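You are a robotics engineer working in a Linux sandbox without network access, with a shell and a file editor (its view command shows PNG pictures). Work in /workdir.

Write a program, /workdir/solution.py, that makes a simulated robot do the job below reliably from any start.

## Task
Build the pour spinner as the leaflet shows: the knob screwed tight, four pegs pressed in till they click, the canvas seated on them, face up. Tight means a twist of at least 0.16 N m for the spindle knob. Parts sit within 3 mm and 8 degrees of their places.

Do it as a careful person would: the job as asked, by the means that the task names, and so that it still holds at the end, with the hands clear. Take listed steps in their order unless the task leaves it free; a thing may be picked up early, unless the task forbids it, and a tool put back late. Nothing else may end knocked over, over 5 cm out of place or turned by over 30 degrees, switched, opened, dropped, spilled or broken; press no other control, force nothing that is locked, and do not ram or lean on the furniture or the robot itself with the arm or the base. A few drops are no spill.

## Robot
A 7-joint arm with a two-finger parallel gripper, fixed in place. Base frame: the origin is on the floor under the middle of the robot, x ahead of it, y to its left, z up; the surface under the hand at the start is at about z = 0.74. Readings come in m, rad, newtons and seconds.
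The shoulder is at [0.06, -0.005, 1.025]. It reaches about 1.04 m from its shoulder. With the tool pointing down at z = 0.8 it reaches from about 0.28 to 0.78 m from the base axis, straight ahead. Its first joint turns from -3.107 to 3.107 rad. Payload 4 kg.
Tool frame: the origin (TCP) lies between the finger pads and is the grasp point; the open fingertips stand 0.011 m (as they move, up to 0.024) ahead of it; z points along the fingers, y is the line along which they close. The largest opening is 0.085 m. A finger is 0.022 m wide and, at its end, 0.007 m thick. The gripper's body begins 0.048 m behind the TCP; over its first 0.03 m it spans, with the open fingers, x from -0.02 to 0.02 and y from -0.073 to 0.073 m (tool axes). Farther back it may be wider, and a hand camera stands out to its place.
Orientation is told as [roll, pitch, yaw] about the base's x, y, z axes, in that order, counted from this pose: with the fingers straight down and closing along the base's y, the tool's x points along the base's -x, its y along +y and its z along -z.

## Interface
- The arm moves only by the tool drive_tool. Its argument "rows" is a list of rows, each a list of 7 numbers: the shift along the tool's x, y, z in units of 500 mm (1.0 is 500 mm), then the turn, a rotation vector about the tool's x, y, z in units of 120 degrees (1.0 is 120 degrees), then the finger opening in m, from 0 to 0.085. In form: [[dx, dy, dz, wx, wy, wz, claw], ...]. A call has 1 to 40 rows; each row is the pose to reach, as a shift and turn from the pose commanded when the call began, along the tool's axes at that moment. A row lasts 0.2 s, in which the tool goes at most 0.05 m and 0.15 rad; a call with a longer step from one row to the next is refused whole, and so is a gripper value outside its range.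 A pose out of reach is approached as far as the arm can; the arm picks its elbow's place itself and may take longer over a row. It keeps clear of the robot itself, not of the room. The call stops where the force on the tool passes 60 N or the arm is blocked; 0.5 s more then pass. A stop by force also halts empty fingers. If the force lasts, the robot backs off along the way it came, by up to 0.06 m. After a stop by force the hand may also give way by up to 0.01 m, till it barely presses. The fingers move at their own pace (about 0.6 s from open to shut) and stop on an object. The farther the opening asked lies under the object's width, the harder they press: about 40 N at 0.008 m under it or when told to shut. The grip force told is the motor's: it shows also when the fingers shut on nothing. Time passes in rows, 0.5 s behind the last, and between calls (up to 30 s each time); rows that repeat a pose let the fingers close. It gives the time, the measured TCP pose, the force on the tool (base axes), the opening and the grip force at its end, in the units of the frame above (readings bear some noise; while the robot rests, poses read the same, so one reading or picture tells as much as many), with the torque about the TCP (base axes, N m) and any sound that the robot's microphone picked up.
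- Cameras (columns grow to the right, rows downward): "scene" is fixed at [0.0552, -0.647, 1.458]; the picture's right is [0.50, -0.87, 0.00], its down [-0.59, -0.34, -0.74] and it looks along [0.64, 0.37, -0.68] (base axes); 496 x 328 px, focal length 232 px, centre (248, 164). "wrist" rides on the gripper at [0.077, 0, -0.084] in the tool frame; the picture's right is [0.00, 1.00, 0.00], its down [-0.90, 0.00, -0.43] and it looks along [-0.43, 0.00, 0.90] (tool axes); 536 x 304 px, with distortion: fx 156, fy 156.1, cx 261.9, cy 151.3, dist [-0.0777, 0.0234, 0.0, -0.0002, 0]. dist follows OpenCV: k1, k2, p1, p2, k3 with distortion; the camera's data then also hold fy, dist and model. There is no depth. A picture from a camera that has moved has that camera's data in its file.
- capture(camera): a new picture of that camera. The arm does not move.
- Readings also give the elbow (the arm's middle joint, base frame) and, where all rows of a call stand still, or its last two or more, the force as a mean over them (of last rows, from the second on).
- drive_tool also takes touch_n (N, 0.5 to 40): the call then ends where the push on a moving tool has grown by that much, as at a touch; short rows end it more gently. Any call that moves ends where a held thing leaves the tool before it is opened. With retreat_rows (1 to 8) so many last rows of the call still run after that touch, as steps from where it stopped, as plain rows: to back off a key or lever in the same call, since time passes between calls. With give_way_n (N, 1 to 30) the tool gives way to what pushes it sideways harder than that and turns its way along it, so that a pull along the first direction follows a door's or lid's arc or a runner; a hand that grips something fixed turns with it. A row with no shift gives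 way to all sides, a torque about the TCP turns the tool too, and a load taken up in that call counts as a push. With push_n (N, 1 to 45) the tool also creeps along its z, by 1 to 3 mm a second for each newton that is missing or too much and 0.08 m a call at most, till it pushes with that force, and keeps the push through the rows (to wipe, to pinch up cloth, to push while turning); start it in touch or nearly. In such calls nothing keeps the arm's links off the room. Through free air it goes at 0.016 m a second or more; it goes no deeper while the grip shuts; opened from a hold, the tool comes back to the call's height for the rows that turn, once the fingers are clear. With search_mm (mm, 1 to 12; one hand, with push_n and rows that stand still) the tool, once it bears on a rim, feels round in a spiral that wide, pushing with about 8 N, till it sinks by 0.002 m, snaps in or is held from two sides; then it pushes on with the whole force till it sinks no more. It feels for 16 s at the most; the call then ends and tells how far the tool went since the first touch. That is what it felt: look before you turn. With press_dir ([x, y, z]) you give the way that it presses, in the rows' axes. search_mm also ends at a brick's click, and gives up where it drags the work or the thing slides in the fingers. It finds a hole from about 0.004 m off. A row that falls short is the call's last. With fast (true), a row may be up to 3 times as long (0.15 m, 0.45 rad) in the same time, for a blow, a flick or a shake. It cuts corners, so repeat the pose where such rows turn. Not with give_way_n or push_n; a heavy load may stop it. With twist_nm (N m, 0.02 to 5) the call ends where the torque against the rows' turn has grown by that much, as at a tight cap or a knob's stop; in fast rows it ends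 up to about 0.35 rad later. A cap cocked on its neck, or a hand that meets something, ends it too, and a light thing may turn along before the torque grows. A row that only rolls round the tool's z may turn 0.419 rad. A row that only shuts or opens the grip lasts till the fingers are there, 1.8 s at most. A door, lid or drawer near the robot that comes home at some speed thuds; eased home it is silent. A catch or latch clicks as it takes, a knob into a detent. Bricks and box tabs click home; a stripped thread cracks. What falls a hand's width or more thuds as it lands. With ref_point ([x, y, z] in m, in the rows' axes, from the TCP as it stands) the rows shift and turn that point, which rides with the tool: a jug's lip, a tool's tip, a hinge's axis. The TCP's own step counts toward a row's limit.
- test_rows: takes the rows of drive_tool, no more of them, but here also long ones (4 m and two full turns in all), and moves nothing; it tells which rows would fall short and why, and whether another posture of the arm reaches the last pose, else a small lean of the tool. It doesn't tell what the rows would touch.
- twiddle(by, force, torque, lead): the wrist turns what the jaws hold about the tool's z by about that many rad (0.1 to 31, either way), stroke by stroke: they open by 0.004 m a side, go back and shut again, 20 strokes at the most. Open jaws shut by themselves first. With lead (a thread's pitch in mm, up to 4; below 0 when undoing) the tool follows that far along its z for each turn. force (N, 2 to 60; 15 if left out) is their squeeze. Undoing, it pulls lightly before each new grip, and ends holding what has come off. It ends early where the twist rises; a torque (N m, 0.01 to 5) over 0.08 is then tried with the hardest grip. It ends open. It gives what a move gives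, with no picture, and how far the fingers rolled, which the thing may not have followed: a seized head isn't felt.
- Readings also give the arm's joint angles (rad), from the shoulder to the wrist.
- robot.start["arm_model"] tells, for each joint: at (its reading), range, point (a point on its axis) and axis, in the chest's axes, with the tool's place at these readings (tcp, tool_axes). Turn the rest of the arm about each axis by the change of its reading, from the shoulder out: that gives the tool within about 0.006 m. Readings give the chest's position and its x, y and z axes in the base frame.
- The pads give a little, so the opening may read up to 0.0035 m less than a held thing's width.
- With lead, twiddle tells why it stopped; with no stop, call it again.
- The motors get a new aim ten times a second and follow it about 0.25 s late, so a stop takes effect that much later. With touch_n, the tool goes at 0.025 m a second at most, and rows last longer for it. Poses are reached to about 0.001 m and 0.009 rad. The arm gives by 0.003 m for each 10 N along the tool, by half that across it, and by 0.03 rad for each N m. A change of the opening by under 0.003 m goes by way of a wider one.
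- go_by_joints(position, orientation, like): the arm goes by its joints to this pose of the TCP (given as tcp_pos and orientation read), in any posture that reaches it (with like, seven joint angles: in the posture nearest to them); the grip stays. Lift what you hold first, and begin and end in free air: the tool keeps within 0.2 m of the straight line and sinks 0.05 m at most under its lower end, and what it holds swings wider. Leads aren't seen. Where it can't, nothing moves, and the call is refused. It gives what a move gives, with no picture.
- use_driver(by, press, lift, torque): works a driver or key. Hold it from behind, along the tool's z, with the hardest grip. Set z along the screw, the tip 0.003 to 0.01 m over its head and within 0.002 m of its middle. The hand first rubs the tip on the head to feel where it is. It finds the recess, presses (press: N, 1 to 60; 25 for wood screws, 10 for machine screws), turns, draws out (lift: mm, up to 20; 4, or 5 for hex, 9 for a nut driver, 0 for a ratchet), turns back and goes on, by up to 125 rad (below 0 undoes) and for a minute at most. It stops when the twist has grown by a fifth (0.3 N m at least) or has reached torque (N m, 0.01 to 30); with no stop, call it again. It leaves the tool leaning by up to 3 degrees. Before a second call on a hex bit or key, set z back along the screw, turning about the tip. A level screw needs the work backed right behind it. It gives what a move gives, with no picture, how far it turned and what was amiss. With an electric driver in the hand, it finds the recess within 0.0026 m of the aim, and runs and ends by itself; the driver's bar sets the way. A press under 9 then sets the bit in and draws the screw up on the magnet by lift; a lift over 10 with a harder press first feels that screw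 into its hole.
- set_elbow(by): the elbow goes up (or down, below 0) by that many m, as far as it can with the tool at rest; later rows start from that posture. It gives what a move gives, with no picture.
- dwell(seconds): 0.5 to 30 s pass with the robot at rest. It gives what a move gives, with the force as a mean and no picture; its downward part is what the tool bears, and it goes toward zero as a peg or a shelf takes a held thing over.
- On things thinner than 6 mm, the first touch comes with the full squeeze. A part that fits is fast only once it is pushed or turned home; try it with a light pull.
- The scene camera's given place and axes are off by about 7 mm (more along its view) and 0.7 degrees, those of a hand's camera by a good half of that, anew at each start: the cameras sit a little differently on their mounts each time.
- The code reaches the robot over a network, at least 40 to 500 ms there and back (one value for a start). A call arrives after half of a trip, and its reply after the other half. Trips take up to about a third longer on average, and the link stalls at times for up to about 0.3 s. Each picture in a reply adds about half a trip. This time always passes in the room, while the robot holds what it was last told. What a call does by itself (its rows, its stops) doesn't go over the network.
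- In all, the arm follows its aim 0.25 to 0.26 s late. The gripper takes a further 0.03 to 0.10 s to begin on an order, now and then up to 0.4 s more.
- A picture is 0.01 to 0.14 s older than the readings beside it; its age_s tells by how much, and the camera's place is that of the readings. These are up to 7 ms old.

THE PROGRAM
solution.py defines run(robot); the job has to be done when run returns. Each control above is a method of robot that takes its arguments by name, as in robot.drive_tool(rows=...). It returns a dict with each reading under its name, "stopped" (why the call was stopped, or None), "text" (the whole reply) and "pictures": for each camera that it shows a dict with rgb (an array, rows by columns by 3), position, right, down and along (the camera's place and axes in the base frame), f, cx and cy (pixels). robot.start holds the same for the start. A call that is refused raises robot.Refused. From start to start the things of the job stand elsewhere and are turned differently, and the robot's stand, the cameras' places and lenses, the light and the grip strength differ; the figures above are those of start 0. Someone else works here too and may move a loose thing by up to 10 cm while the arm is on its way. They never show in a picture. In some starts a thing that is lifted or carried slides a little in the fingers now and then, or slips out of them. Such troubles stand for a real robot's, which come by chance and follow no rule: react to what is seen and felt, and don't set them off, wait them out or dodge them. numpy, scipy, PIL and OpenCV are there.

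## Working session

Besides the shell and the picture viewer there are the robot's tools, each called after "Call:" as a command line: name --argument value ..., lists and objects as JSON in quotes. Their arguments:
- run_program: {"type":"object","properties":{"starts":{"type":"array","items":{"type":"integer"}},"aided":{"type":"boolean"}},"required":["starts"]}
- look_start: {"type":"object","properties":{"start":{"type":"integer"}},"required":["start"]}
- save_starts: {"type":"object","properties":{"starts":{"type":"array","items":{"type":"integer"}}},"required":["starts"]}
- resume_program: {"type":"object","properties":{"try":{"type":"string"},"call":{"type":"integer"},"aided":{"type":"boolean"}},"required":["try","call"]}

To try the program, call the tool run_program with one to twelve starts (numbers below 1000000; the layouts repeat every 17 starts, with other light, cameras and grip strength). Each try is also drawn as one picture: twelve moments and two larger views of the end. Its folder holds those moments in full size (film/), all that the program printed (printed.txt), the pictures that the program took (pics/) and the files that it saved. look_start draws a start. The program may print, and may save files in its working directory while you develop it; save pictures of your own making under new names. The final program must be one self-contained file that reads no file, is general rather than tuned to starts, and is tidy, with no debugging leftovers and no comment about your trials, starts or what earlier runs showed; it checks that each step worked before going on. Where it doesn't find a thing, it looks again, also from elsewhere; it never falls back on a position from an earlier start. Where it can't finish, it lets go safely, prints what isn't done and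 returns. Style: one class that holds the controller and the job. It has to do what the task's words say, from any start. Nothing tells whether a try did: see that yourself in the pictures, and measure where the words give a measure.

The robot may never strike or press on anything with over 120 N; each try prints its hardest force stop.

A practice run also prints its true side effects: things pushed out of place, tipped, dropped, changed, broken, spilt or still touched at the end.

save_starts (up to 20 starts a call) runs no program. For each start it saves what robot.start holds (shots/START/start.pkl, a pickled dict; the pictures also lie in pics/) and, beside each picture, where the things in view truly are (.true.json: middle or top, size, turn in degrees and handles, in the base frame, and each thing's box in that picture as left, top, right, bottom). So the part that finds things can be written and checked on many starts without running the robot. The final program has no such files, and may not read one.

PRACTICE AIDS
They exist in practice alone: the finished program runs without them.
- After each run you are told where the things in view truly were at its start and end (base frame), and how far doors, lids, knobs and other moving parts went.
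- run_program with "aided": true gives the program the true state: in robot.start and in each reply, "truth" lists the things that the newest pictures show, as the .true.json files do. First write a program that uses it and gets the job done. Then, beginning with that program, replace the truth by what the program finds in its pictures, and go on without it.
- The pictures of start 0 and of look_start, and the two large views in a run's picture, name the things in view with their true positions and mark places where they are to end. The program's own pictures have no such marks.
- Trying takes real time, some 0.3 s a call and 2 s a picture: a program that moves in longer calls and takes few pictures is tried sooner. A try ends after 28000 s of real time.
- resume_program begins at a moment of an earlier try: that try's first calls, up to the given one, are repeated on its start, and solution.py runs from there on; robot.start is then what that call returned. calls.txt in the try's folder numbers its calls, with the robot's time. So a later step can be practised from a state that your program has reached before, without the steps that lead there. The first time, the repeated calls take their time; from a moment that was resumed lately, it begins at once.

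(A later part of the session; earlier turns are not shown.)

```bash
cd /workdir; cat src/f_plan.py; cat src/b_shapes.py
```

```text
# ---------------------------------------------------------------- reach, room and grips

UPPER_ARM, FOREARM, WRIST_TO_TCP, FULL_STRETCH = 0.4208, 0.3143, 0.3095, 0.730
CORNER_DEPTH = 0.021  # any deeper, the lower finger would meet the peg under that corner


def hand_cloud(width):
    """Points on the hand (tool frame): the pads, and all the rest with camera and wrist."""
    tip = tip_ahead(width)
    pad = np.array([[x, width / 2 + y, tip - z] for x in np.linspace(-0.011, 0.011, 5)
                    for y in (0, 0.007) for z in (0, 0.005, 0.01, 0.016, 0.023, 0.03, 0.037)])
    camera = corners((0.035, -0.03, -0.125), (0.097, 0.03, -0.075))
    rest = [(piece[i] + piece[j]) / 2 for piece in hand_pieces(width)[1:4] + [camera * (1, 1, 1)]
            for i in range(len(piece)) for j in range(i % 2, i + 1, 2)]
    rest += [point for z, radius in ((-0.075, 0.038), (-0.11, 0.042), (-0.15, 0.046), (-0.2, 0.048),
                                     (-0.26, 0.05), (-0.31, 0.06)) for point in ring_of(radius, z)]
    rest = np.unique(np.round(np.r_[rest, np.array(rest) * (1, -1, 1)] / 0.003), axis=0) * 0.003
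    return np.r_[pad, pad * (1, -1, 1)], rest


def posture(shoulder, tool):
    """With the elbow up: the stretch from shoulder to wrist, the wrist's bend and the hand's roll."""
    span = tool[:3, 3] - WRIST_TO_TCP * tool[:3, 2] - shoulder
    stretch, along = length(span), unit(span)
    across = unit(np.cross(UP, along))
    cosine = np.clip((UPPER_ARM ** 2 + stretch ** 2 - FOREARM ** 2) / (2 * UPPER_ARM * stretch), -1, 1)
    forearm = unit(span - UPPER_ARM * (cosine * along + np.sqrt(1 - cosine ** 2) * np.cross(along, across)))
    hinge = unit(np.cross(forearm, tool[:3, 2]))
    hinge = hinge if hinge @ across > -0.5 else -hinge
    roll = np.arctan2(np.cross(hinge, tool[:3, 1]) @ tool[:3, 2], -hinge @ tool[:3, 1])
    return stretch, float(np.arccos(np.clip(forearm @ tool[:3, 2], -1, 1))), float(roll)


def strain(shoulder, tool):
    """How awkward a pose is for the arm: 0 at ease, infinite out of reach."""
    stretch, bend, roll = posture(shoulder, tool)
    if not 0.26 < stretch < FULL_STRETCH or bend > 2.0 or abs(roll) > 2.75:
        return np.inf
    return float(above(stretch, 0.70, 0.74) + above(stretch, 0.34, 0.24) + above(bend, 0.35, 0)
                 + above(bend, 1.8, 2.1) + 0.06 * roll ** 2 + above(abs(roll), 2.2, 2.9))


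def between(start, goal, share, long_way=False):
    """The pose part of the way from start to goal, with lean and twist blended apart."""
    leans = [swing(-UP, pose[:3, 2]) for pose in (start, goal)]
    first, last = (bearing_of(turn(-lean) @ pose[:3, 0]) for lean, pose in zip(leans, (start, goal)))
    twist = wrap(last - first)
    twist -= 2 * np.pi * np.sign(twist) * long_way
    return frame(start[:3, 3] + share * (goal - start)[:3, 3],
                 turn(leans[0] + share * (leans[1] - leans[0])) @ hand(first + share * twist))


def steps(start, goal, pace=0.045, long_way=False):
    """Poses from start to goal, each within one row of the one before."""
    probes = [between(start, goal, share, long_way) for share in np.linspace(0, 1, 9)]
    angle = 8 * max(length(rotvec_of(inverse(a) @ b)) for a, b in zip(probes, probes[1:]))
    count = int(max(length((goal - start)[:3, 3]) / pace, angle / 0.135)) + 1
    return [between(start, goal, (k + 1) / count, long_way) for k in range(count)]


def backed(tool, by):
    return shifted(tool, -by * tool[:3, 2])


def grip_at(point, axes, on_pad, width, spare, floor, cost):
    """A grip that has `point` at a spot on the pads (across, from the tip), clear of the floor."""
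    tool = frame(point - axes @ (on_pad[0], 0, tip_ahead(width) - on_pad[1]), axes)
    tips = [(x, way * (w / 2 + y), tip_ahead(w)) for x in (-0.011, 0.011) for way in (-1, 1)
            for y in (0, 0.007) for w in (width, width + 2 * spare)]
    rise = max(0.0, floor + 0.0015 - carry(tool, tips)[:, 2].min())
    tool = shifted(tool, rise * UP)
    return Record(entry=tool, tool=tool, width=width, opening=width + 2 * spare, askew=abs(axes[2, 1]) > 0.05,
                  carried=np.eye(4), cost=cost + 120 * max(0.0, 0.008 - spare))


def squared(thing, in_hand):
    """A thing's pose in the hand once the closing pads have lined it up and centred it."""
    middle = thing.body.points[:, 2].max() / 2 * UP
    long_axis = in_hand[:3, 2 if thing.look.name == "peg" else 0]
    if len(thing.look.yaws) > 1 and abs(long_axis[1]) < 0.7:
        in_hand = turned(in_hand, swing(long_axis, unit(long_axis * (1, 0, 1))), carry(in_hand, middle))
    return shifted(in_hand, (0, -carry(in_hand, middle)[1], 0))


def corner_grip(canvas, slant, side, slope, tipping):
    """A pinch on the canvas's corner at (-x, +y), from a bearing `slant` right of its x axis.

    Low over the table the hand enters at a `slope`; its lower finger then tips the canvas up about
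    the far edge of its rest until it lies parallel with the pads. `carried` is that motion.
    """
    ahead, across, edge = heading(-slant), side * heading(-slant - np.pi / 2), np.array([1.0, 0, 0])
    tip = np.array([-0.075, 0.075, 0.008]) + CORNER_DEPTH * heading(-np.pi / 4)
    level = frame(tip - tip_ahead(0.016) * ahead, np.array([across, np.cross(ahead, across), ahead]).T)
    opening = (0.016 + 0.023 * np.sin(slope)) / np.cos(slope) + (0.009 if slope else 0.014)
    under = (opening - 0.016) / 2 - (0.004 if slope else 0.007)
    entry = shifted(level, under * UP + (tip_ahead(0.016) - tip_ahead(opening)) * ahead)
    entry = turned(entry, slope * edge, np.array([0, 0.075, 0]))
    tipped = canvas @ turned(np.eye(4), tipping * edge, np.array([0, -0.03, 0]))
    pushed = frame((0.003 if slope else 0.001) * ahead)
    return Record(entry=canvas @ entry, tool=tipped @ level, width=0.013, opening=opening, askew=False,
                  carried=tipped @ pushed @ inverse(canvas),
                  cost=5 * tipping + slope + 2 * abs(slant - np.pi / 4))


def grips_for(thing):
    """The ways to take a thing that suit its shape, each with a cost; not yet checked for room."""
    name, pose, floor = thing.look.name, thing.pose, thing.floor
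    leans, twists = np.radians([0, 8, 16, 24, 32, 40, -8, -16, -24]), np.arange(24) * np.pi / 12
    if name == "canvas":
        for slant, side in product(np.radians([30, 38, 45, 52, 60]), (1, -1)):
            for corner in np.arange(4) * np.pi / 2:
                yield corner_grip(pose @ upright((0, 0, 0), corner), slant, side, 0, 0)
            for slope, tipping in product(np.radians([25, 30, 35, 45]), np.radians([12, 16, 20, 24, 28])):
                near_left = pose @ upright((0, 0, 0), -np.pi / 2 * round(bearing_of(pose[:3, 0]) / (np.pi / 2)))
                yield corner_grip(near_left, slant, side, slope, tipping)
    elif name.endswith("arm"):
        for way, spare in product((0, np.pi), (0.008, 0.004)):
            twist = bearing_of(pose[:3, 0]) + way
            for offset, lean, roll in product((0.028, 0.045, -0.028, -0.045), leans, (0, -0.2, 0.2)):
                axes = turn(roll * heading(twist)) @ hand(twist, lean, twist)
                point = pose[:3, 3] - (offset + 0.012 * np.sign(offset) * abs(lean)) * heading(twist)
                yield grip_at(point, axes, (0, 0), 0.022, spare, floor,
                              1.5 * abs(lean) + 15 * abs(roll) + 0.7 * (offset < 0) + 0.8 * (abs(offset) > 0.03))
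    elif thing.look is LOOKS["lying peg"]:
        for way, lean, roll, skew, spare in product(np.arange(4), np.radians(range(-40, 61, 10)), (0, -0.25, 0.25),
                                                    (0, -0.22, 0.22, -0.45, 0.45), (0.008, 0.004)):
            twist, end_to_end = bearing_of(pose[:3, 2]) + way * np.pi / 2 + skew, way % 2
            if (end_to_end and (roll or abs(skew) > 0.3)) or (skew and spare < 0.008):
                continue
            axes = turn(roll * heading(twist)) @ hand(twist, lean, twist)
            toward_pin = -axes[:, 2] @ pose[:3, 2]
            along, width = (0.0275, 0.055) if end_to_end else (0.023 if toward_pin > 0.3 else 0.018, 0.016)
            grip = grip_at(carry(pose, along * UP) - 0.008 * UP, axes, (-0.011 * np.clip(3 * lean, -1, 1), 0), width,
                           spare + 0.012 * abs(skew) * (1 - end_to_end), floor,
                           2 * abs(roll) + 2 * abs(toward_pin - 0.7) + 6 * abs(skew) + end_to_end)
            grip.askew |= bool(skew or end_to_end)
            yield grip
    elif name == "peg":
        for twist, lean, spare in product(twists, np.r_[leans, 0.84, 0.96], (0.008, 0.004)):
            flange = carry(pose, FLANGE * UP)
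            yield grip_at(flange, hand(twist, lean, twist), (np.clip(-0.028 * lean, -0.009, 0.009), 0), 0.009,
                          spare, flange[2] - 0.0007, 1.5 * abs(lean))
    else:
        width = 2 * max(wall[2] for wall in thing.body.walls)
        for twist, lean, spare in product(twists, leans, (0.009, 0.004)):
            yield grip_at(pose[:3, 3], hand(twist, lean, twist), (-0.011 * np.sin(lean), 0), width, spare, floor,
                          1.5 * abs(lean))


# ---------------------------------------------------------------- shapes
# A shape is a set of turned walls (z0, z1, r0, r1, bore) and blocks (low corner, high corner)
# with the edges that a camera sees on it. Its origin is the middle of its underside.

def shape(walls=(), blocks=(), rings=(), lines=(), pitch=0.002):
    points, tangents = [], []
    for radius, z, *middle in rings:
        angles = np.linspace(0, 2 * np.pi, max(16, int(2 * np.pi * radius / pitch)), endpoint=False)
        spokes = np.c_[np.cos(angles), np.sin(angles), 0 * angles]
        points.append(radius * spokes + [*(middle or (0, 0)), z])
        tangents.append(np.cross(UP, spokes))
    for a, b in np.array(lines, float):
        count = max(2, int(length(b - a) / pitch))
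        points.append(a + np.outer((np.arange(count) + 0.5) / count, b - a))
        tangents.append(np.tile(unit(b - a), (count, 1)))
    size = max([np.abs(np.vstack(points)).max()] + [wall[1] for wall in walls])
    return Record(walls=walls, blocks=np.array(blocks, float), pitch=pitch, size=size,
                  points=np.vstack(points), tangents=np.vstack(tangents))


def corners(low, high):
    return np.array([[x, y, z] for x in (low[0], high[0]) for y in (low[1], high[1])
                     for z in (low[2], high[2])])


def block_lines(low, high):
    ends = corners(low, high)
    return [(ends[i], ends[i | bit]) for i in range(8) for bit in (1, 2, 4) if not i & bit]


def slab(x, y, z, rings=(), pitch=0.004):
    block = (-x / 2, -y / 2, 0), (x / 2, y / 2, z)
    return shape(blocks=[block], lines=block_lines(*block), rings=rings, pitch=pitch)


def puck(radius, height, marks=()):
    return shape(walls=[(0, height, radius, radius, 0)], pitch=0.0015,
                 rings=[(radius, 0), (radius, height)] + [(mark, height) for mark in marks])


def spinner_arm(notch_up):
    half, side, height, notch = 0.088, 0.011, 0.014, 0.0114
    rings = [(0.00415, height, way * PEG_RADIUS, 0) for way in (-1, 1)]
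    if not notch_up:
        return slab(2 * half, 2 * side, height, rings + [(0.0053, height)], 0.003)
    ends = [((-half, -side, 0), (-notch, side, height)), ((notch, -side, 0), (half, side, height))]
    middle = (-half, -side, 0), (half, side, height / 2)
    return shape(blocks=ends + [middle], lines=block_lines(*ends[0]) + block_lines(*ends[1]),
                 rings=rings + [(0.0053, height / 2)], pitch=0.003)


def crossed_arms():
    half, side, height = 0.088, 0.011, 0.014
    bars = [((-half, -side, 0), (half, side, height)), ((-side, -half, 0), (side, half, height))]
    return shape(blocks=bars, lines=block_lines(*bars[0]) + block_lines(*bars[1]), pitch=0.002,
                 rings=[(0.00415, height, *(PEG_RADIUS * heading(k * np.pi / 2))[:2]) for k in range(4)])


def peg_rack():
    bar, foot = ((-0.1, -0.016, 0), (0.1, 0.016, 0.016)), ((-0.1, -0.022, 0), (0.1, 0.022, 0.005))
    return shape(blocks=[bar, foot], lines=block_lines(*bar), pitch=0.004,
                 rings=[(0.004, 0.016, x, 0) for x in (-0.075, -0.025, 0.025, 0.075)])


PEG_RADIUS, FLANGE = 0.0725, 0.045
TRAY_RADIUS, TRAY_FLOOR, TRAY_RIM = 0.13, 0.011, 0.032
LEAFLET_LEAN = 0.56
SHAPES = {
    "bearing": puck(0.017, 0.011, (0.014, 0.0093, 0.005)),
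    "hub": puck(0.025, 0.014, (0.005,)),
    "blue arm": spinner_arm(True),
    "orange arm": spinner_arm(False),
    "rotor": crossed_arms(),
    "collar": puck(0.0125, 0.010, (0.005,)),
    "knob": shape(walls=[(0, 0.005, 0.009, 0.009, 0), (0.005, 0.0135, 0.016, 0.016, 0),
                         (0.0135, 0.0175, 0.012, 0.012, 0)],
                  rings=[(0.016, 0.005), (0.016, 0.0135), (0.012, 0.0175)], pitch=0.0015),
    "peg": shape(walls=[(0, 0.009, 0.0038, 0.0038, 0), (0.009, 0.036, 0.008, 0.008, 0),
                        (0.036, 0.045, 0.008, 0.012, 0), (0.045, 0.055, 0.0048, 0.0036, 0)],
                 rings=[(0.0038, 0), (0.008, 0.009), (0.012, 0.045), (0.0048, 0.045), (0.0032, 0.055)],
                 pitch=0.0015),
    "canvas": slab(0.15, 0.15, 0.016),
    "rack": peg_rack(),
    "rest": slab(0.17, 0.06, 0.04),
    "leaflet": slab(0.313, 0.42, 0.004, pitch=0.008),
    "bottle": shape(walls=[(0, 0.12, 0.025, 0.025, 0), (0.12, 0.16, 0.02, 0.008, 0)],
                    rings=[(0.025, 0)], pitch=0.005),
    "tray": shape(walls=[(0, TRAY_RIM, TRAY_RADIUS, TRAY_RADIUS, 0.1265),
                         (0, TRAY_FLOOR, TRAY_RADIUS, TRAY_RADIUS, 0),
                         (0, 0.018, 0.0215, 0.0215, 0), (0.018, 0.029, 0.0215, 0.011, 0),
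                         (0.029, 0.09, 0.005, 0.0045, 0)],
                  rings=[(TRAY_RADIUS, TRAY_RIM), (0.1265, TRAY_RIM), (0.0215, 0.018)], pitch=0.004),
}


def distance_to(body, points):
    """Signed distance from points (in the shape's frame) to the shape."""
    nearest = np.full(points.shape[:-1], np.inf)
    radius, z = np.hypot(points[..., 0], points[..., 1]), points[..., 2]
    for z0, z1, r0, r1, bore in body.walls:
        across = radius - np.interp(z, (z0, z1), (r0, r1))
        across = np.maximum(across, bore - radius) if bore else across
        along = np.maximum(z0 - z, z - z1)
        outside = np.hypot(np.maximum(across, 0), np.maximum(along, 0))
        nearest = np.minimum(nearest, outside + np.minimum(np.maximum(across, along), 0))
    for low, high in body.blocks:
        over = np.maximum(low - points, points - high)
        outside = np.linalg.norm(np.maximum(over, 0), axis=-1)
        nearest = np.minimum(nearest, outside + np.minimum(over.max(-1), 0))
    return nearest


def middle_of(thing):
    return carry(thing.pose, thing.body.points[:, 2].max() / 2 * UP)


def outline(body, pose, eye, others=()):
    """Edge points and their directions (base frame) that are in sight from `eye`."""
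    local_eye = carry(inverse(pose), eye)
    points, tangents = [body.points], [body.tangents]
    away, side = np.hypot(*local_eye[:2]), bearing_of(local_eye)
    for z0, z1, r0, r1, _ in body.walls:
        grazing = (r0 + (local_eye[2] - z0) * (r1 - r0) / (z1 - z0)) / max(away, 1e-6)
        if abs(grazing) < 0.95:
            count = max(1, int((z1 - z0) / body.pitch))
            for way in (-1, 1):
                spoke = heading(side + way * np.arccos(grazing))
                a, b = r0 * spoke + z0 * UP, r1 * spoke + z1 * UP
                points.append(a + np.outer((np.arange(count) + 0.5) / count, b - a))
                tangents.append(np.tile(unit(b - a), (count, 1)))
    points, tangents = carry(pose, np.vstack(points)), np.vstack(tangents) @ pose[:3, :3].T
    sight = points[:, None] + unit(eye - points)[:, None] * np.geomspace(0.001, 0.09, 18)[:, None]
    seen = distance_to(body, carry(inverse(pose), sight)).min(1) > -0.0002
    for other, place in others:
        seen &= distance_to(other, carry(inverse(place), sight)).min(1) > -0.0002
    return points[seen], tangents[seen]


def hand_pieces(width):
    """Convex pieces of the fingers (tool frame), each given by its corners."""
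    tip, gap, pieces = tip_ahead(width), width / 2, []
    for way in (-1, 1):
        pad = corners((-0.011, gap, tip - 0.038), (0.011, gap + 0.0075, tip))
        neck = corners((-0.008, gap + 0.004, tip - 0.038), (0.008, gap + 0.014, tip - 0.02))
        heel = corners((-0.0135, gap + 0.004, tip - 0.064), (0.0135, gap + 0.029, tip - 0.046))
        link = corners((-0.02, gap + 0.001, tip - 0.052), (0.02, gap + 0.014, tip - 0.041))
        root = corners((-0.02, 0.006, -0.085), (0.02, 0.02, -0.075))
        knuckle = corners((-0.0135, 0.045, -0.095), (0.0135, 0.071, -0.078))
        pieces += [piece * (1, way, 1) for piece in
                   (pad, np.r_[neck, heel], np.r_[link, root], np.r_[heel, knuckle])]
    return pieces
```

```bash
cd /workdir; ls runs/027_start129; dev/L 129 | sed -n '/press_peg/,$p' | head -150
```

```text
calls.pkl
calls.txt
film
film.png
log.txt
pics
printed.txt
solution.py
v001.pkl
v002.pkl
v003.pkl
v004.pkl
v005.pkl
v006.pkl
v007.pkl
v008.pkl
v009.pkl
v010.pkl
v011.pkl
v012.pkl
v013.pkl
v014.pkl
v015.pkl
v016.pkl
v017.pkl
v018.pkl
v019.pkl
v020.pkl
v021.pkl
v022.pkl
v023.pkl
v024.pkl
v025.pkl
v026.pkl
v027.pkl
v028.pkl
v029.pkl
v030.pkl
v031.pkl
v032.pkl
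v033.pkl
v034.pkl
v035.pkl
v036.pkl
v037.pkl
v038.pkl
v039.pkl
v040.pkl
v041.pkl
v042.pkl
v043.pkl
v044.pkl
v045.pkl
v046.pkl
v047.pkl
v048.pkl
v049.pkl
v050.pkl
v051.pkl
v052.pkl
v053.pkl
== press_peg peg 1 #143
  grip peg 1 direct True cost 0.38 lean 8 open 0.025 posture [0.7  1.21 0.12] 
  confirm True sup 0.55/123 peg 1 true [0.747, -0.264, 0.767] err [ 0.3 -0.1  0.5] tilt 0.0/0 
  touch False 
  grasp True w 0.0101 
  prior         [-10.2  -0.1  71.2] peg 1 true [0.619, -0.141, 0.849] err [-0.1 -0.8 -0.6] tilt 0.2/1
  in hand sup 0.70/73 [-10.2  -0.2  70.8] peg 1 true [0.619, -0.141, 0.849] err [-0.1 -0.7 -0.2] tilt 0.2/1 
  spindle sup 0.68/700 [ 0.6215 -0.0697] tray true [0.621, -0.07, 0.785] err [0.5 0.3 0. ] tilt 0.0/0 
  rotor True sup 0.88/697 yaw 89.9 blue arm true [0.621, -0.07, 0.802] err [0.2 0.3 0.1] tilt 0.2/0 yawerr -0.1 
  touch True z 0.0638 
  feel True clicks 1 z 0.0563 
== press_peg peg 2 #161
  grip peg 2 direct True cost 1.46 lean 48 open 0.025 posture [0.61 0.4  1.71] 
  confirm True sup 0.74/124 peg 2 true [0.824, -0.313, 0.767] err [0.3 0.3 0.5] tilt 0.0/0 
  touch False 
  grasp True w 0.0095 
  prior         [-44.5   0.   56.5] peg 2 true [0.619, 0.003, 0.848] err [ 0.9 -2.4  0.8] tilt 0.4/7
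  in hand sup 0.58/45 [-44.3  -0.   56. ] peg 2 true [0.619, 0.003, 0.848] err [ 0.7 -2.5  1.3] tilt 0.7/7 
  spindle sup 0.60/428 [ 0.6225 -0.0698] tray true [0.621, -0.07, 0.785] err [1.5 0.2 0. ] tilt 0.0/0 
  rotor True sup 0.84/282 yaw 91.9 blue arm true [0.621, -0.07, 0.802] err [1.2 0.2 0. ] tilt 0.0/0 yawerr -0.1 
  touch True z 0.0665 
PRINT the peg 2 slipped out of the fingers; trying again
== press_peg peg 3 #177
  grip peg 3 direct True cost 0.00 lean 0 open 0.025 posture [ 0.45  0.67 -0.06] 
  confirm True sup 0.63/129 peg 3 true [0.454, -0.199, 0.767] err [-0.   0.2  0.5] tilt 0.0/0 
  touch False 
  grasp True w 0.0098 
  prior         [-0.2  0.  70.3] peg 3 true [0.549, -0.07, 0.849] err [-0.2  0.1 -0.6] tilt 0.2/0
  in hand sup 0.81/87 [ 0.   0.2 69.7] peg 3 true [0.549, -0.07, 0.849] err [-0.2 -0.  -0. ] tilt 0.4/0 
  spindle sup 0.65/597 [ 0.621 -0.07 ] tray true [0.621, -0.07, 0.785] err [-0. -0.  0.] tilt 0.0/0 
  rotor True sup 0.82/720 yaw 90.7 blue arm true [0.621, -0.07, 0.802] err [-0.  -0.4 -0.2] tilt 0.9/0 yawerr -0.3 
  touch True z 0.0674 
  feel True clicks 2 z 0.0571 
== press_peg peg 4 #197
  grip peg 4 direct True cost 0.21 lean 8 open 0.025 posture [ 0.67  1.1  -0.06] 
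  confirm True sup 0.65/123 peg 4 true [0.694, -0.319, 0.767] err [ 0.1 -0.1  0.5] tilt 0.0/0 
  touch False 
  grasp True w 0.0096 
  prior         [-11.2   0.1  70.2] peg 4 true [0.693, -0.07, 0.848] err [ 0.2  0.1 -0.4] tilt 0.2/0
  in hand sup 0.74/62 [-11.1   0.2  69.8] peg 4 true [0.693, -0.07, 0.848] err [0.2 0.  0.1] tilt 0.3/0 
  spindle sup 0.72/518 [ 0.6212 -0.0704] tray true [0.621, -0.07, 0.785] err [ 0.2 -0.4  0. ] tilt 0.0/0 
  rotor False sup 0.76/220 yaw 90.7 blue arm true [0.621, -0.07, 0.802] err [ 0.2 -0.8 -0.2] tilt 0.9/0 yawerr -3.3 
== inspect_rotor  #206
  spindle sup 0.61/828 [ 0.6215 -0.07  ] tray true [0.621, -0.07, 0.785] err [ 0.5 -0.   0. ] tilt 0.0/0 
  rotor True sup 0.83/652 yaw 94.0 blue arm true [0.621, -0.07, 0.802] err [ 0.4 -0.2 -0.3] tilt 0.1/0 yawerr 0.0 
  touch True z 0.0676 
  feel True clicks 3 z 0.0564 
== press_peg peg 2 #217
== search peg 2 #217
  spot peg 2 [(array([ 0.51 , -0.116,  0.759]), np.float64(0.62), 1.5)] 
  spot peg 2 [(array([ 0.511, -0.115,  0.759]), np.float64(0.56), 1.5)] 
  grip peg 2 direct False cost 1.35 lean 40 open 0.037 posture [ 0.65  1.59 -0.46] [14s]
  confirm False sup 0.76/138 peg 2 true [0.529, -0.135, 0.76] err [-0.2 -0.4  1. ] tilt 83.7/83 
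  spot peg 2 [(array([ 0.618, -0.15 ,  0.812]), np.float64(0.31), 1.5)] 
  grip peg 2 direct False cost 1.40 lean 40 open 0.037 posture [0.53 0.96 0.97] [14s]
  confirm False sup 0.44/77 peg 2 true [0.623, -0.141, 0.828] err [ -3.5  18.5 -14. ] tilt 83.7/3 
  spot peg 2 [(array([ 0.62 , -0.114,  0.81 ]), np.float64(0.52), 0.0)] 
  grip peg 2 direct True cost 0.02 lean 0 open 0.025 posture [ 0.59  1.11 -0.58] 
  confirm False sup 0.24/128 peg 2 true [0.623, -0.141, 0.828] err [-3.1 26.8  8.5] tilt 0.0/3 
  spot peg 2 [(array([ 0.508, -0.112,  0.759]), np.float64(0.54), 1.5)] 
  grip peg 2 direct False cost 1.35 lean 40 open 0.037 posture [ 0.64  1.59 -0.45] [14s]
  confirm False sup 0.78/145 peg 2 true [0.529, -0.135, 0.76] err [-2.6  2.9  1. ] tilt 83.7/83 
  spot peg 2 [(array([ 0.506, -0.082,  0.759]), np.float64(0.38), 1.5)] 
  grip peg 2 direct False cost 1.35 lean 40 open 0.037 posture [ 0.62  1.5  -0.46] [4s]
  confirm False sup 0.29/142 peg 2 true [0.529, -0.135, 0.76] err [-15.5  26.9   1. ] tilt 83.7/83 
  spot peg 2 [(array([ 0.504, -0.104,  0.759]), np.float64(0.39), 1.5)] 
  grip peg 2 direct False cost 1.35 lean 40 open 0.037 posture [ 0.63  1.54 -0.46] [10s]
  confirm True sup 0.44/145 peg 2 true [0.529, -0.135, 0.76] err [-8.3 10.4  1. ] tilt 83.7/83 
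  touch False 
PRINT the peg 2 slipped out of the fingers; trying again
== press_peg peg 2 #240
== search peg 2 #240
  spot peg 2 [(array([ 0.516, -0.123,  0.759]), np.float64(0.68), 1.5)] 
  spot peg 2 [(array([ 0.517, -0.122,  0.759]), np.float64(0.67), 1.5)] [3s]
  grip peg 2 direct False cost 1.36 lean 40 open 0.037 posture [ 0.65  1.61 -0.47] [15s]
  confirm False sup 0.80/126 peg 2 true [0.534, -0.143, 0.76] err [ 0.2 -0.1  1. ] tilt 83.7/83 
  spot peg 2 [(array([ 0.617, -0.153,  0.812]), np.float64(0.32), 1.5)] 
  grip peg 2 direct False cost 2.85 lean 40 open 0.043 posture [0.49 0.78 0.96] [9s]
  confirm False sup 0.26/128 peg 2 true [0.625, -0.143, 0.828] err [ -6.4  17.  -14. ] tilt 83.7/3 
  spot peg 2 [(array([ 0.616, -0.115,  0.81 ]), np.float64(0.49), 0.0)] [3s]
  grip peg 2 direct True cost 0.01 lean 0 open 0.025 posture [ 0.59  1.1  -0.32] 
  confirm False sup 0.19/129 peg 2 true [0.625, -0.143, 0.828] err [-9.3 28.2  8.5] tilt 0.0/3 
  spot peg 2 [(array([ 0.516, -0.123,  0.759]), np.float64(0.62), 1.5)] 
  grip peg 2 direct False cost 1.90 lean 42 open 0.037 posture [ 0.62  1.5  -0.18] [12s]
  confirm True sup 0.76/103 peg 2 true [0.534, -0.143, 0.76] err [-0.  -0.7  1. ] tilt 83.7/83 
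  touch False 
  grasp False w 0.037 
  grip peg 2 direct False cost 1.37 lean 40 open 0.037 posture [ 0.65  1.61 -0.47] [10s]
  confirm False sup 0.69/110 peg 2 true [0.533, -0.144, 0.76] err [1.  0.3 1. ] tilt 83.7/83 
  spot peg 2 [(array([ 0.645, -0.157,  0.759]), np.float64(0.31), 1.5)] 
PRINT there is no room to take the peg 2; trying again
== press_peg peg 2 #264
PRINT there is no room to take the peg 2; trying again
== press_peg peg 2 #264
PRINT Stopped: there is no room to take the peg 2
PRINT Not fitted: peg 2, canvas
END ['bearing', 'hub', 'blue arm', 'orange arm', 'collar', 'knob', 'peg 1', 'peg 3', 'peg 4'] cpu 217.827630767
```

```bash
cd /workdir; dev/L 129 all | sed -n '/press_peg peg 2 #161/,/press_peg peg 3/p'; echo ......; dev/L 131 all | sed -n '/press_peg/,$p' | grep -v '  look' | head -150
```

```text
== press_peg peg 2 #161
  grip peg 2 direct True cost 1.46 lean 48 open 0.025 posture [0.61 0.4  1.71] 
    #162 drive 8  [0.7673, -0.3122, 0.8495] F [-0.2, 0.6, -0.3]  w 0.0255 t 501.1  
  look v32 #163 
  confirm True sup 0.74/124 peg 2 true [0.824, -0.313, 0.767] err [0.3 0.3 0.5] tilt 0.0/0 
    #164 drive 1  [0.7928, -0.3113, 0.8268] F [0.3, 0.3, -0.3]  w 0.0255 t 502.9  
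    #165 drive 1  [0.7929, -0.3128, 0.8276] F [0.0, 0.2, -0.2]  w 0.0255 t 503.9  
    #166 drive 13 {'touch_n': 4} [0.8119, -0.3131, 0.8114] F [-0.3, 0.3, -0.6] [-0.04, 0.01, 0.02] w 0.0255 t 507.3  
  touch False 
    #167 drive 1  [0.8118, -0.313, 0.8112] F [0.2, -0.2, -0.7]  w 0.0255 t 508.4  
    #168 drive 1  [0.8118, -0.313, 0.8113] F [0.8, 0.0, -0.4]  w 0.0095 t 509.6  
    #169 drive 3  [0.8118, -0.314, 0.8514] F [0.7, -0.5, -0.7]  w 0.0095 t 511.1  
  grasp True w 0.0095 
    #170 drive 12  [0.6084, -0.0035, 0.8927] F [0.2, 0.4, 0.5]  w 0.0093 t 514.6  
  look v33 #171 
  prior         [-44.5   0.   56.5] peg 2 true [0.619, 0.003, 0.848] err [ 0.9 -2.4  0.8] tilt 0.4/7
  in hand sup 0.58/45 [-44.3  -0.   56. ] peg 2 true [0.619, 0.003, 0.848] err [ 0.7 -2.5  1.3] tilt 0.7/7 
  spindle sup 0.60/428 [ 0.6225 -0.0698] tray true [0.621, -0.07, 0.785] err [1.5 0.2 0. ] tilt 0.0/0 
  rotor True sup 0.84/282 yaw 91.9 blue arm true [0.621, -0.07, 0.802] err [1.2 0.2 0. ] tilt 0.0/0 yawerr -0.1 
    #172 drive 1  [0.6065, -0.0025, 0.8831] F [0.7, -1.6, 0.3]  w 0.0093 t 516.5  
    #173 drive 1  [0.6075, -0.0011, 0.883] F [0.3, 0.2, 0.2]  w 0.0093 t 517.6  
    #174 drive 1  [0.6083, -0.0016, 0.883] F [-0.3, -0.1, 0.0]  w 0.0093 t 518.6  
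    #175 drive 1  [0.609, -0.0007, 0.8829] F [0.4, 0.2, 0.1]  w 0.0093 t 519.6  
    #176 drive 8 {'touch_n': 2} [0.609, -0.0009, 0.8773] F [-0.1, -0.5, 0.2] [0.01, -0.02, 0.0] w 0.0093 t 521.4 stopped in row 5: the force on the tool changed by as much as was aske 
  touch True z 0.0665 
    #177 drive 2 {'push_n': 15, 'search_mm': 3, 'press_dir': [-0.7483216749498446, 0.0023273948129655104, 0.6633319335247202]} [0.6093, -0.0036, 0.8747] F [0.0, -0.5, 2.4]  w 0.0 t 524.6 stopped in ro
PRINT the peg 2 slipped out of the fingers; trying again
== press_peg peg 3 #177
......
== press_peg peg 1 #155
  grip peg 1 direct True cost 0.00 lean 0 open 0.025 posture [ 0.56  0.91 -0.09] 
    #156 drive 6  [0.4838, -0.3539, 0.8713] F [0.1, -0.1, 0.7]  w 0.0244 t 480.5  
  confirm True sup 0.74/124 peg 1 true [0.485, -0.355, 0.767] err [-1.3 -0.9  0.5] tilt 0.0/0 
    #158 drive 1  [0.4837, -0.3565, 0.8357] F [0.3, 0.8, -1.1]  w 0.0244 t 481.9  
    #159 drive 1  [0.4837, -0.3567, 0.8362] F [-0.3, -0.6, -0.4]  w 0.0244 t 482.8  
    #160 drive 1  [0.4846, -0.356, 0.8364] F [-0.1, 0.1, 0.1]  w 0.0244 t 483.8  
    #161 drive 1  [0.4846, -0.3561, 0.8348] F [-0.3, 0.0, -0.3]  w 0.0244 t 484.7  
    #162 drive 13 {'touch_n': 4} [0.4844, -0.3551, 0.8107] F [0.0, 0.0, 0.7] [0.02, 0.04, 0.0] w 0.0244 t 488.0  
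  touch False 
    #163 drive 1  [0.4835, -0.3556, 0.8106] F [-1.0, 0.0, 0.4]  w 0.0244 t 488.9  
    #164 drive 1  [0.4835, -0.3555, 0.8104] F [0.6, 1.2, 0.1]  w 0.01 t 490.0  
    #165 drive 3  [0.4834, -0.3551, 0.8507] F [-0.2, -0.1, 0.7]  w 0.01 t 492.0  
  grasp True w 0.01 
    #166 drive 8  [0.6682, -0.2474, 0.8902] F [0.0, 0.6, 0.1]  w 0.01 t 494.6  
  prior         [ 0.4 -0.  69.9] peg 1 true [0.67, -0.247, 0.848] err [-1.6 -0.6 -0.7] tilt 0.3/2
  in hand sup 0.75/85 [ 1.  -0.1 69.9] peg 1 true [0.67, -0.247, 0.848] err [-1.3 -0.6 -0.7] tilt 0.3/2 
  spindle sup 0.61/729 [ 0.6716 -0.3214] tray true [0.671, -0.32, 0.785] err [ 0.6 -1.4  0. ] tilt 0.0/0 
  rotor True sup 0.87/952 yaw 90.1 blue arm true [0.671, -0.32, 0.802] err [-0.  -1.2  0.4] tilt 0.7/0 yawerr 0.1 
    #168 drive 1  [0.6708, -0.2488, 0.8826] F [0.3, -0.2, 0.7]  w 0.01 t 496.1  
    #169 drive 8 {'touch_n': 2} [0.6703, -0.2479, 0.8746] F [-0.4, -0.9, 0.6] [0.02, 0.0, 0.07] w 0.01 t 498.1 stopped in row 7: the force on the tool changed by as much as was aske 
  touch True z 0.0642 
    #170 drive 2 {'push_n': 15, 'search_mm': 3, 'press_dir': [0.01251480325709783, -0.00017820960454902754, 0.9999216709026627]} [0.6722, -0.2489, 0.8672] F [-0.7, 0.3, 2.1]  w 0.01 t 501.6 stopped in
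  feel True clicks 1 z 0.0568 
    #171 drive 1  [0.672, -0.2489, 0.8651] F [0.8, 0.1, -0.9]  w 0.0306 t 502.8  
    #172 drive 3  [0.6711, -0.2496, 0.9154] F [0.5, -0.4, -0.2]  w 0.0306 t 504.1  
== press_peg peg 2 #172
  grip peg 2 direct True cost 0.00 lean 0 open 0.025 posture [0.51 0.78 0.1 ] 
    #173 drive 8  [0.4643, -0.2906, 0.8712] F [0.1, 0.0, 0.2]  w 0.0242 t 507.4  
  confirm True sup 0.75/123 peg 2 true [0.463, -0.289, 0.767] err [-0.6 -0.3  0.5] tilt 0.0/0 
    #175 drive 1  [0.4628, -0.2898, 0.8373] F [-0.6, 0.0, 0.5]  w 0.0242 t 508.6  
    #176 drive 1  [0.4622, -0.2896, 0.8356] F [-0.5, -0.1, 0.4]  w 0.0242 t 509.5  
    #177 drive 13 {'touch_n': 4} [0.4628, -0.2895, 0.81] F [-0.2, 0.6, -1.1] [-0.02, -0.02, 0.0] w 0.0242 t 512.9  
  touch False 
    #178 drive 1  [0.4629, -0.2896, 0.8104] F [-0.4, 0.2, 0.0]  w 0.0242 t 513.8  
    #179 drive 1  [0.4629, -0.2896, 0.8104] F [-0.4, 0.5, 0.3]  w 0.0101 t 514.9  
    #180 drive 3  [0.4621, -0.2893, 0.85] F [-0.5, -0.4, 0.1]  w 0.0101 t 516.2  
  grasp True w 0.0101 
    #181 drive 6  [0.5982, -0.3211, 0.894] F [-0.3, 0.6, 0.4]  w 0.0101 t 519.1  
  prior         [-0.6  0.2 69.9] peg 2 true [0.598, -0.321, 0.851] err [-0.1  0.2  0.1] tilt 0.2/1
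  in hand sup 0.61/86 [-0.4  0.2 69.7] peg 2 true [0.598, -0.321, 0.851] err [-0.   0.1  0.3] tilt 0.4/1 
  spindle sup 0.64/655 [ 0.6704 -0.3209] tray true [0.671, -0.32, 0.785] err [-0.6 -0.9  0. ] tilt 0.0/0 
  rotor True sup 0.75/814 yaw 88.5 blue arm true [0.671, -0.32, 0.802] err [-1.1 -1.1 -0.1] tilt 0.4/0 yawerr 0.5 
    #183 drive 1  [0.5976, -0.3195, 0.8836] F [-0.1, -0.2, -0.1]  w 0.0101 t 520.6  
    #184 drive 1  [0.5965, -0.3196, 0.8815] F [0.3, 0.2, 0.3]  w 0.0101 t 521.5  
    #185 drive 1  [0.5979, -0.3188, 0.8814] F [-0.5, 0.6, 0.1]  w 0.0101 t 523.2  
    #186 drive 1  [0.5982, -0.3198, 0.8805] F [-0.5, -0.1, 0.1]  w 0.0101 t 524.1  
    #187 drive 7 {'touch_n': 2} [0.5986, -0.3188, 0.8755] F [-0.7, 0.0, 0.0] [0.01, -0.02, 0.0] w 0.0097 t 525.8 stopped in row 5: the force on the tool changed by as much as was aske 
  touch True z 0.0654 
    #188 drive 2 {'push_n': 15, 'search_mm': 3, 'press_dir': [0.00034457067915239084, 0.005010988146967443, 0.9999873855548569]} [0.5996, -0.3203, 0.867] F [-0.3, 0.7, 2.4]  w 0.0097 t 529.3 stopped i
  feel True clicks 2 z 0.0568 
    #189 drive 1  [0.5995, -0.3202, 0.8656] F [0.5, 0.5, 0.3]  w 0.0302 t 530.4  
    #190 drive 3  [0.5994, -0.3217, 0.9158] F [-0.8, 0.3, -0.6]  w 0.0302 t 531.7  
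== press_peg peg 3 #190
  grip peg 3 direct True cost 0.21 lean 8 open 0.025 posture [ 0.58  0.8  -0.16] [3s]
    #191 drive 8  [0.4293, -0.4763, 0.8722] F [0.1, -0.1, -0.2]  w 0.0243 t 537.6  
  confirm True sup 0.61/118 peg 3 true [0.434, -0.484, 0.767] err [-1.2 -0.2  0.5] tilt 0.0/0 
    #193 drive 1  [0.4317, -0.4808, 0.8359] F [0.0, -0.7, -0.7]  w 0.0243 t 539.0  
    #194 drive 1  [0.4322, -0.4817, 0.8368] F [-1.4, 0.5, 0.0]  w 0.0243 t 539.9  
    #195 drive 1  [0.4314, -0.4822, 0.8366] F [-0.7, 0.0, -1.2]  w 0.0243 t 540.8  
    #196 drive 1  [0.4316, -0.4822, 0.8369] F [0.3, 0.2, -0.1]  w 0.0243 t 541.7  
    #197 drive 13 {'touch_n': 4} [0.4319, -0.4843, 0.8118] F [-0.2, 0.2, 0.7] [-0.01, 0.03, -0.04] w 0.0243 t 545.0  
  touch False 
    #198 drive 1  [0.4326, -0.4843, 0.8124] F [-0.3, 0.7, -0.3]  w 0.0243 t 546.1  
    #199 drive 1  [0.4321, -0.4844, 0.8124] F [-0.4, -0.6, -0.2]  w 0.01 t 547.2  
    #200 drive 3  [0.4323, -0.4852, 0.8533] F [-0.1, 0.9, -0.4]  w 0.01 t 548.5  
  grasp True w 0.01 
    #201 drive 9  [0.6687, -0.3935, 0.8901] F [0.2, -0.4, -0.3]  w 0.01 t 551.3  
  prior         [-9.9 -0.  71.2] peg 3 true [0.67, -0.393, 0.846] err [-1.1 -0.5 -0.8] tilt 0.2/2
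  in hand sup 0.59/59 [-9.7 -0.2 68.1] peg 3 true [0.67, -0.393, 0.846] err [-1.1 -0.3  2.3] tilt 0.3/2 
  spindle sup 0.70/625 [ 0.67   -0.3208] tray true [0.671, -0.32, 0.785] err [-1.  -0.8  0. ] tilt 0.0/0 
  rotor True sup 0.80/562 yaw 89.3 blue arm true [0.671, -0.32, 0.802] err [-1.2 -0.7  0. ] tilt 0.4/0 yawerr 0.3 
    #203 drive 1  [0.6695, -0.3936, 0.8817] F [-0.3, 0.0, -0.8]  w 0.01 t 553.0  
    #204 drive 1  [0.669, -0.3941, 0.8824] F [0.3, 1.2, -0.4]  w 0.01 t 554.1  
    #205 drive 1  [0.6684, -0.3925, 0.8819] F [0.3, 0.6, -0.6]  w 0.01 t 555.0  
    #206 drive 1  [0.6684, -0.3927, 0.8817] F [-0.5, -0.7, -0.4]  w 0.01 t 555.9  
    #207 drive 7 {'touch_n': 2} [0.6683, -0.3931, 0.8767] F [-0.1, 0.4, -0.7] [0.0, -0.01, -0.02] w 0.01 t 557.6 stopped in row 5: the force on the tool changed by as much as was aske 
  touch True z 0.0674 
    #208 drive 2 {'push_n': 15, 'search_mm': 3, 'press_dir': [-0.14331744240788594, -0.0018439740401385441, 0.9896750529650636]} [0.671, -0.3952, 0.8683] F [-0.7, -0.2, 1.8]  w 0.01 t 561.2 stopped in
  feel True clicks 3 z 0.0590 
    #209 drive 1  [0.6712, -0.3948, 0.8668] F [-0.2, 0.1, 0.6]  w 0.0304 t 562.3  
    #210 drive 3  [0.666, -0.3914, 0.9159] F [0.1, -0.3, -0.3]  w 0.0304 t 563.6  
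== press_peg peg 4 #210
  grip peg 4 direct True cost 0.84 lean 32 open 0.025 posture [ 0.69  0.68 -0.19] 
    #211 drive 6  [0.696, -0.511, 0.8711] F [-0.1, -0.3, 0.2]  w 0.0257 t 566.8  
  confirm True sup 0.86/102 peg 4 true [0.722, -0.538, 0.774] err [ 0.3 -0.5  0.5] tilt 0.0/0 
    #213 drive 1  [0.7095, -0.5249, 0.8424] F [0.3, 0.3, -0.1]  w 0.0257 t 568.9  
    #214 drive 1  [0.7089, -0.5266, 0.8402] F [1.1, 0.3, -0.8]  w 0.0257 t 570.5  
    #215 drive 1  [0.7096, -0.5247, 0.8402] F [-0.8, -0.2, 0.5]  w 0.0257 t 571.4  
    #216 drive 1  [0.7094, -0.525, 0.8414] F [1.4, 0.4, 0.4]  w 0.0257 t 572.3  
    #217 drive 13 {'touch_n': 4} [0.7174, -0.5348, 0.8201] F [-0.1, 0.6, -0.3] [0.01, -0.02, -0.01] w 0.0257 t 575.6  
  touch False 
    #218 drive 1  [0.7178, -0.5351, 0.8196] F [0.2, 0.8, -0.5]  w 0.0257 t 576.5  
    #219 drive 1  [0.718, -0.5349, 0.8201] F [-0.2, 1.6, -0.5]  w 0.0095 t 577.6  
    #220 drive 3  [0.7182, -0.5347, 0.8601] F [-0.1, 0.3, 0.5]  w 0.0095 t 579.0  
  grasp True w 0.0095 
    #221 drive 7  [0.7359, -0.3213, 0.8948] F [0.5, -0.2, 0.5]  w 0.0 t 581.2  
PRINT the peg 4 slipped out of the fingers; trying again
== press_peg peg 4 #221
== search peg 4 #221
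    #222 drive 5  [0.6878, -0.2989, 0.9336] F [0.1, -0.5, -0.6]  w 0.0855 t 583.1  
  spot peg 4 [(array([ 0.682, -0.411,  0.759]), np.float64(0.57), 1.5)] 
    #224 drive 7  [0.686, -0.3197, 0.9331] F [0.2, -0.6, -0.8]  w 0.0855 t 587.9  
  spot peg 4 [(array([ 0.682, -0.411,  0.759]), np.float64(0.62), 1.5)] 
PRINT there is no room to take the peg 4; trying again
== press_peg peg 4 #225
PRINT there is no room to take the peg 4; trying again
== press_peg peg 4 #225
PRINT there is no room to take the peg 4; trying again
== press_peg peg 4 #225
PRINT Stopped: there is no room to take the peg 4
    #226 drive 4  [0.6866, -0.3211, 1.0137] F [0.3, 0.1, -2.1]  w 0.0855 t 599.3  
PRINT Not fitted: peg 4, canvas
END ['bearing', 'hub', 'blue arm', 'orange arm', 'collar', 'knob', 'peg 1', 'peg 2', 'peg 3'] cpu 90.632361376
```

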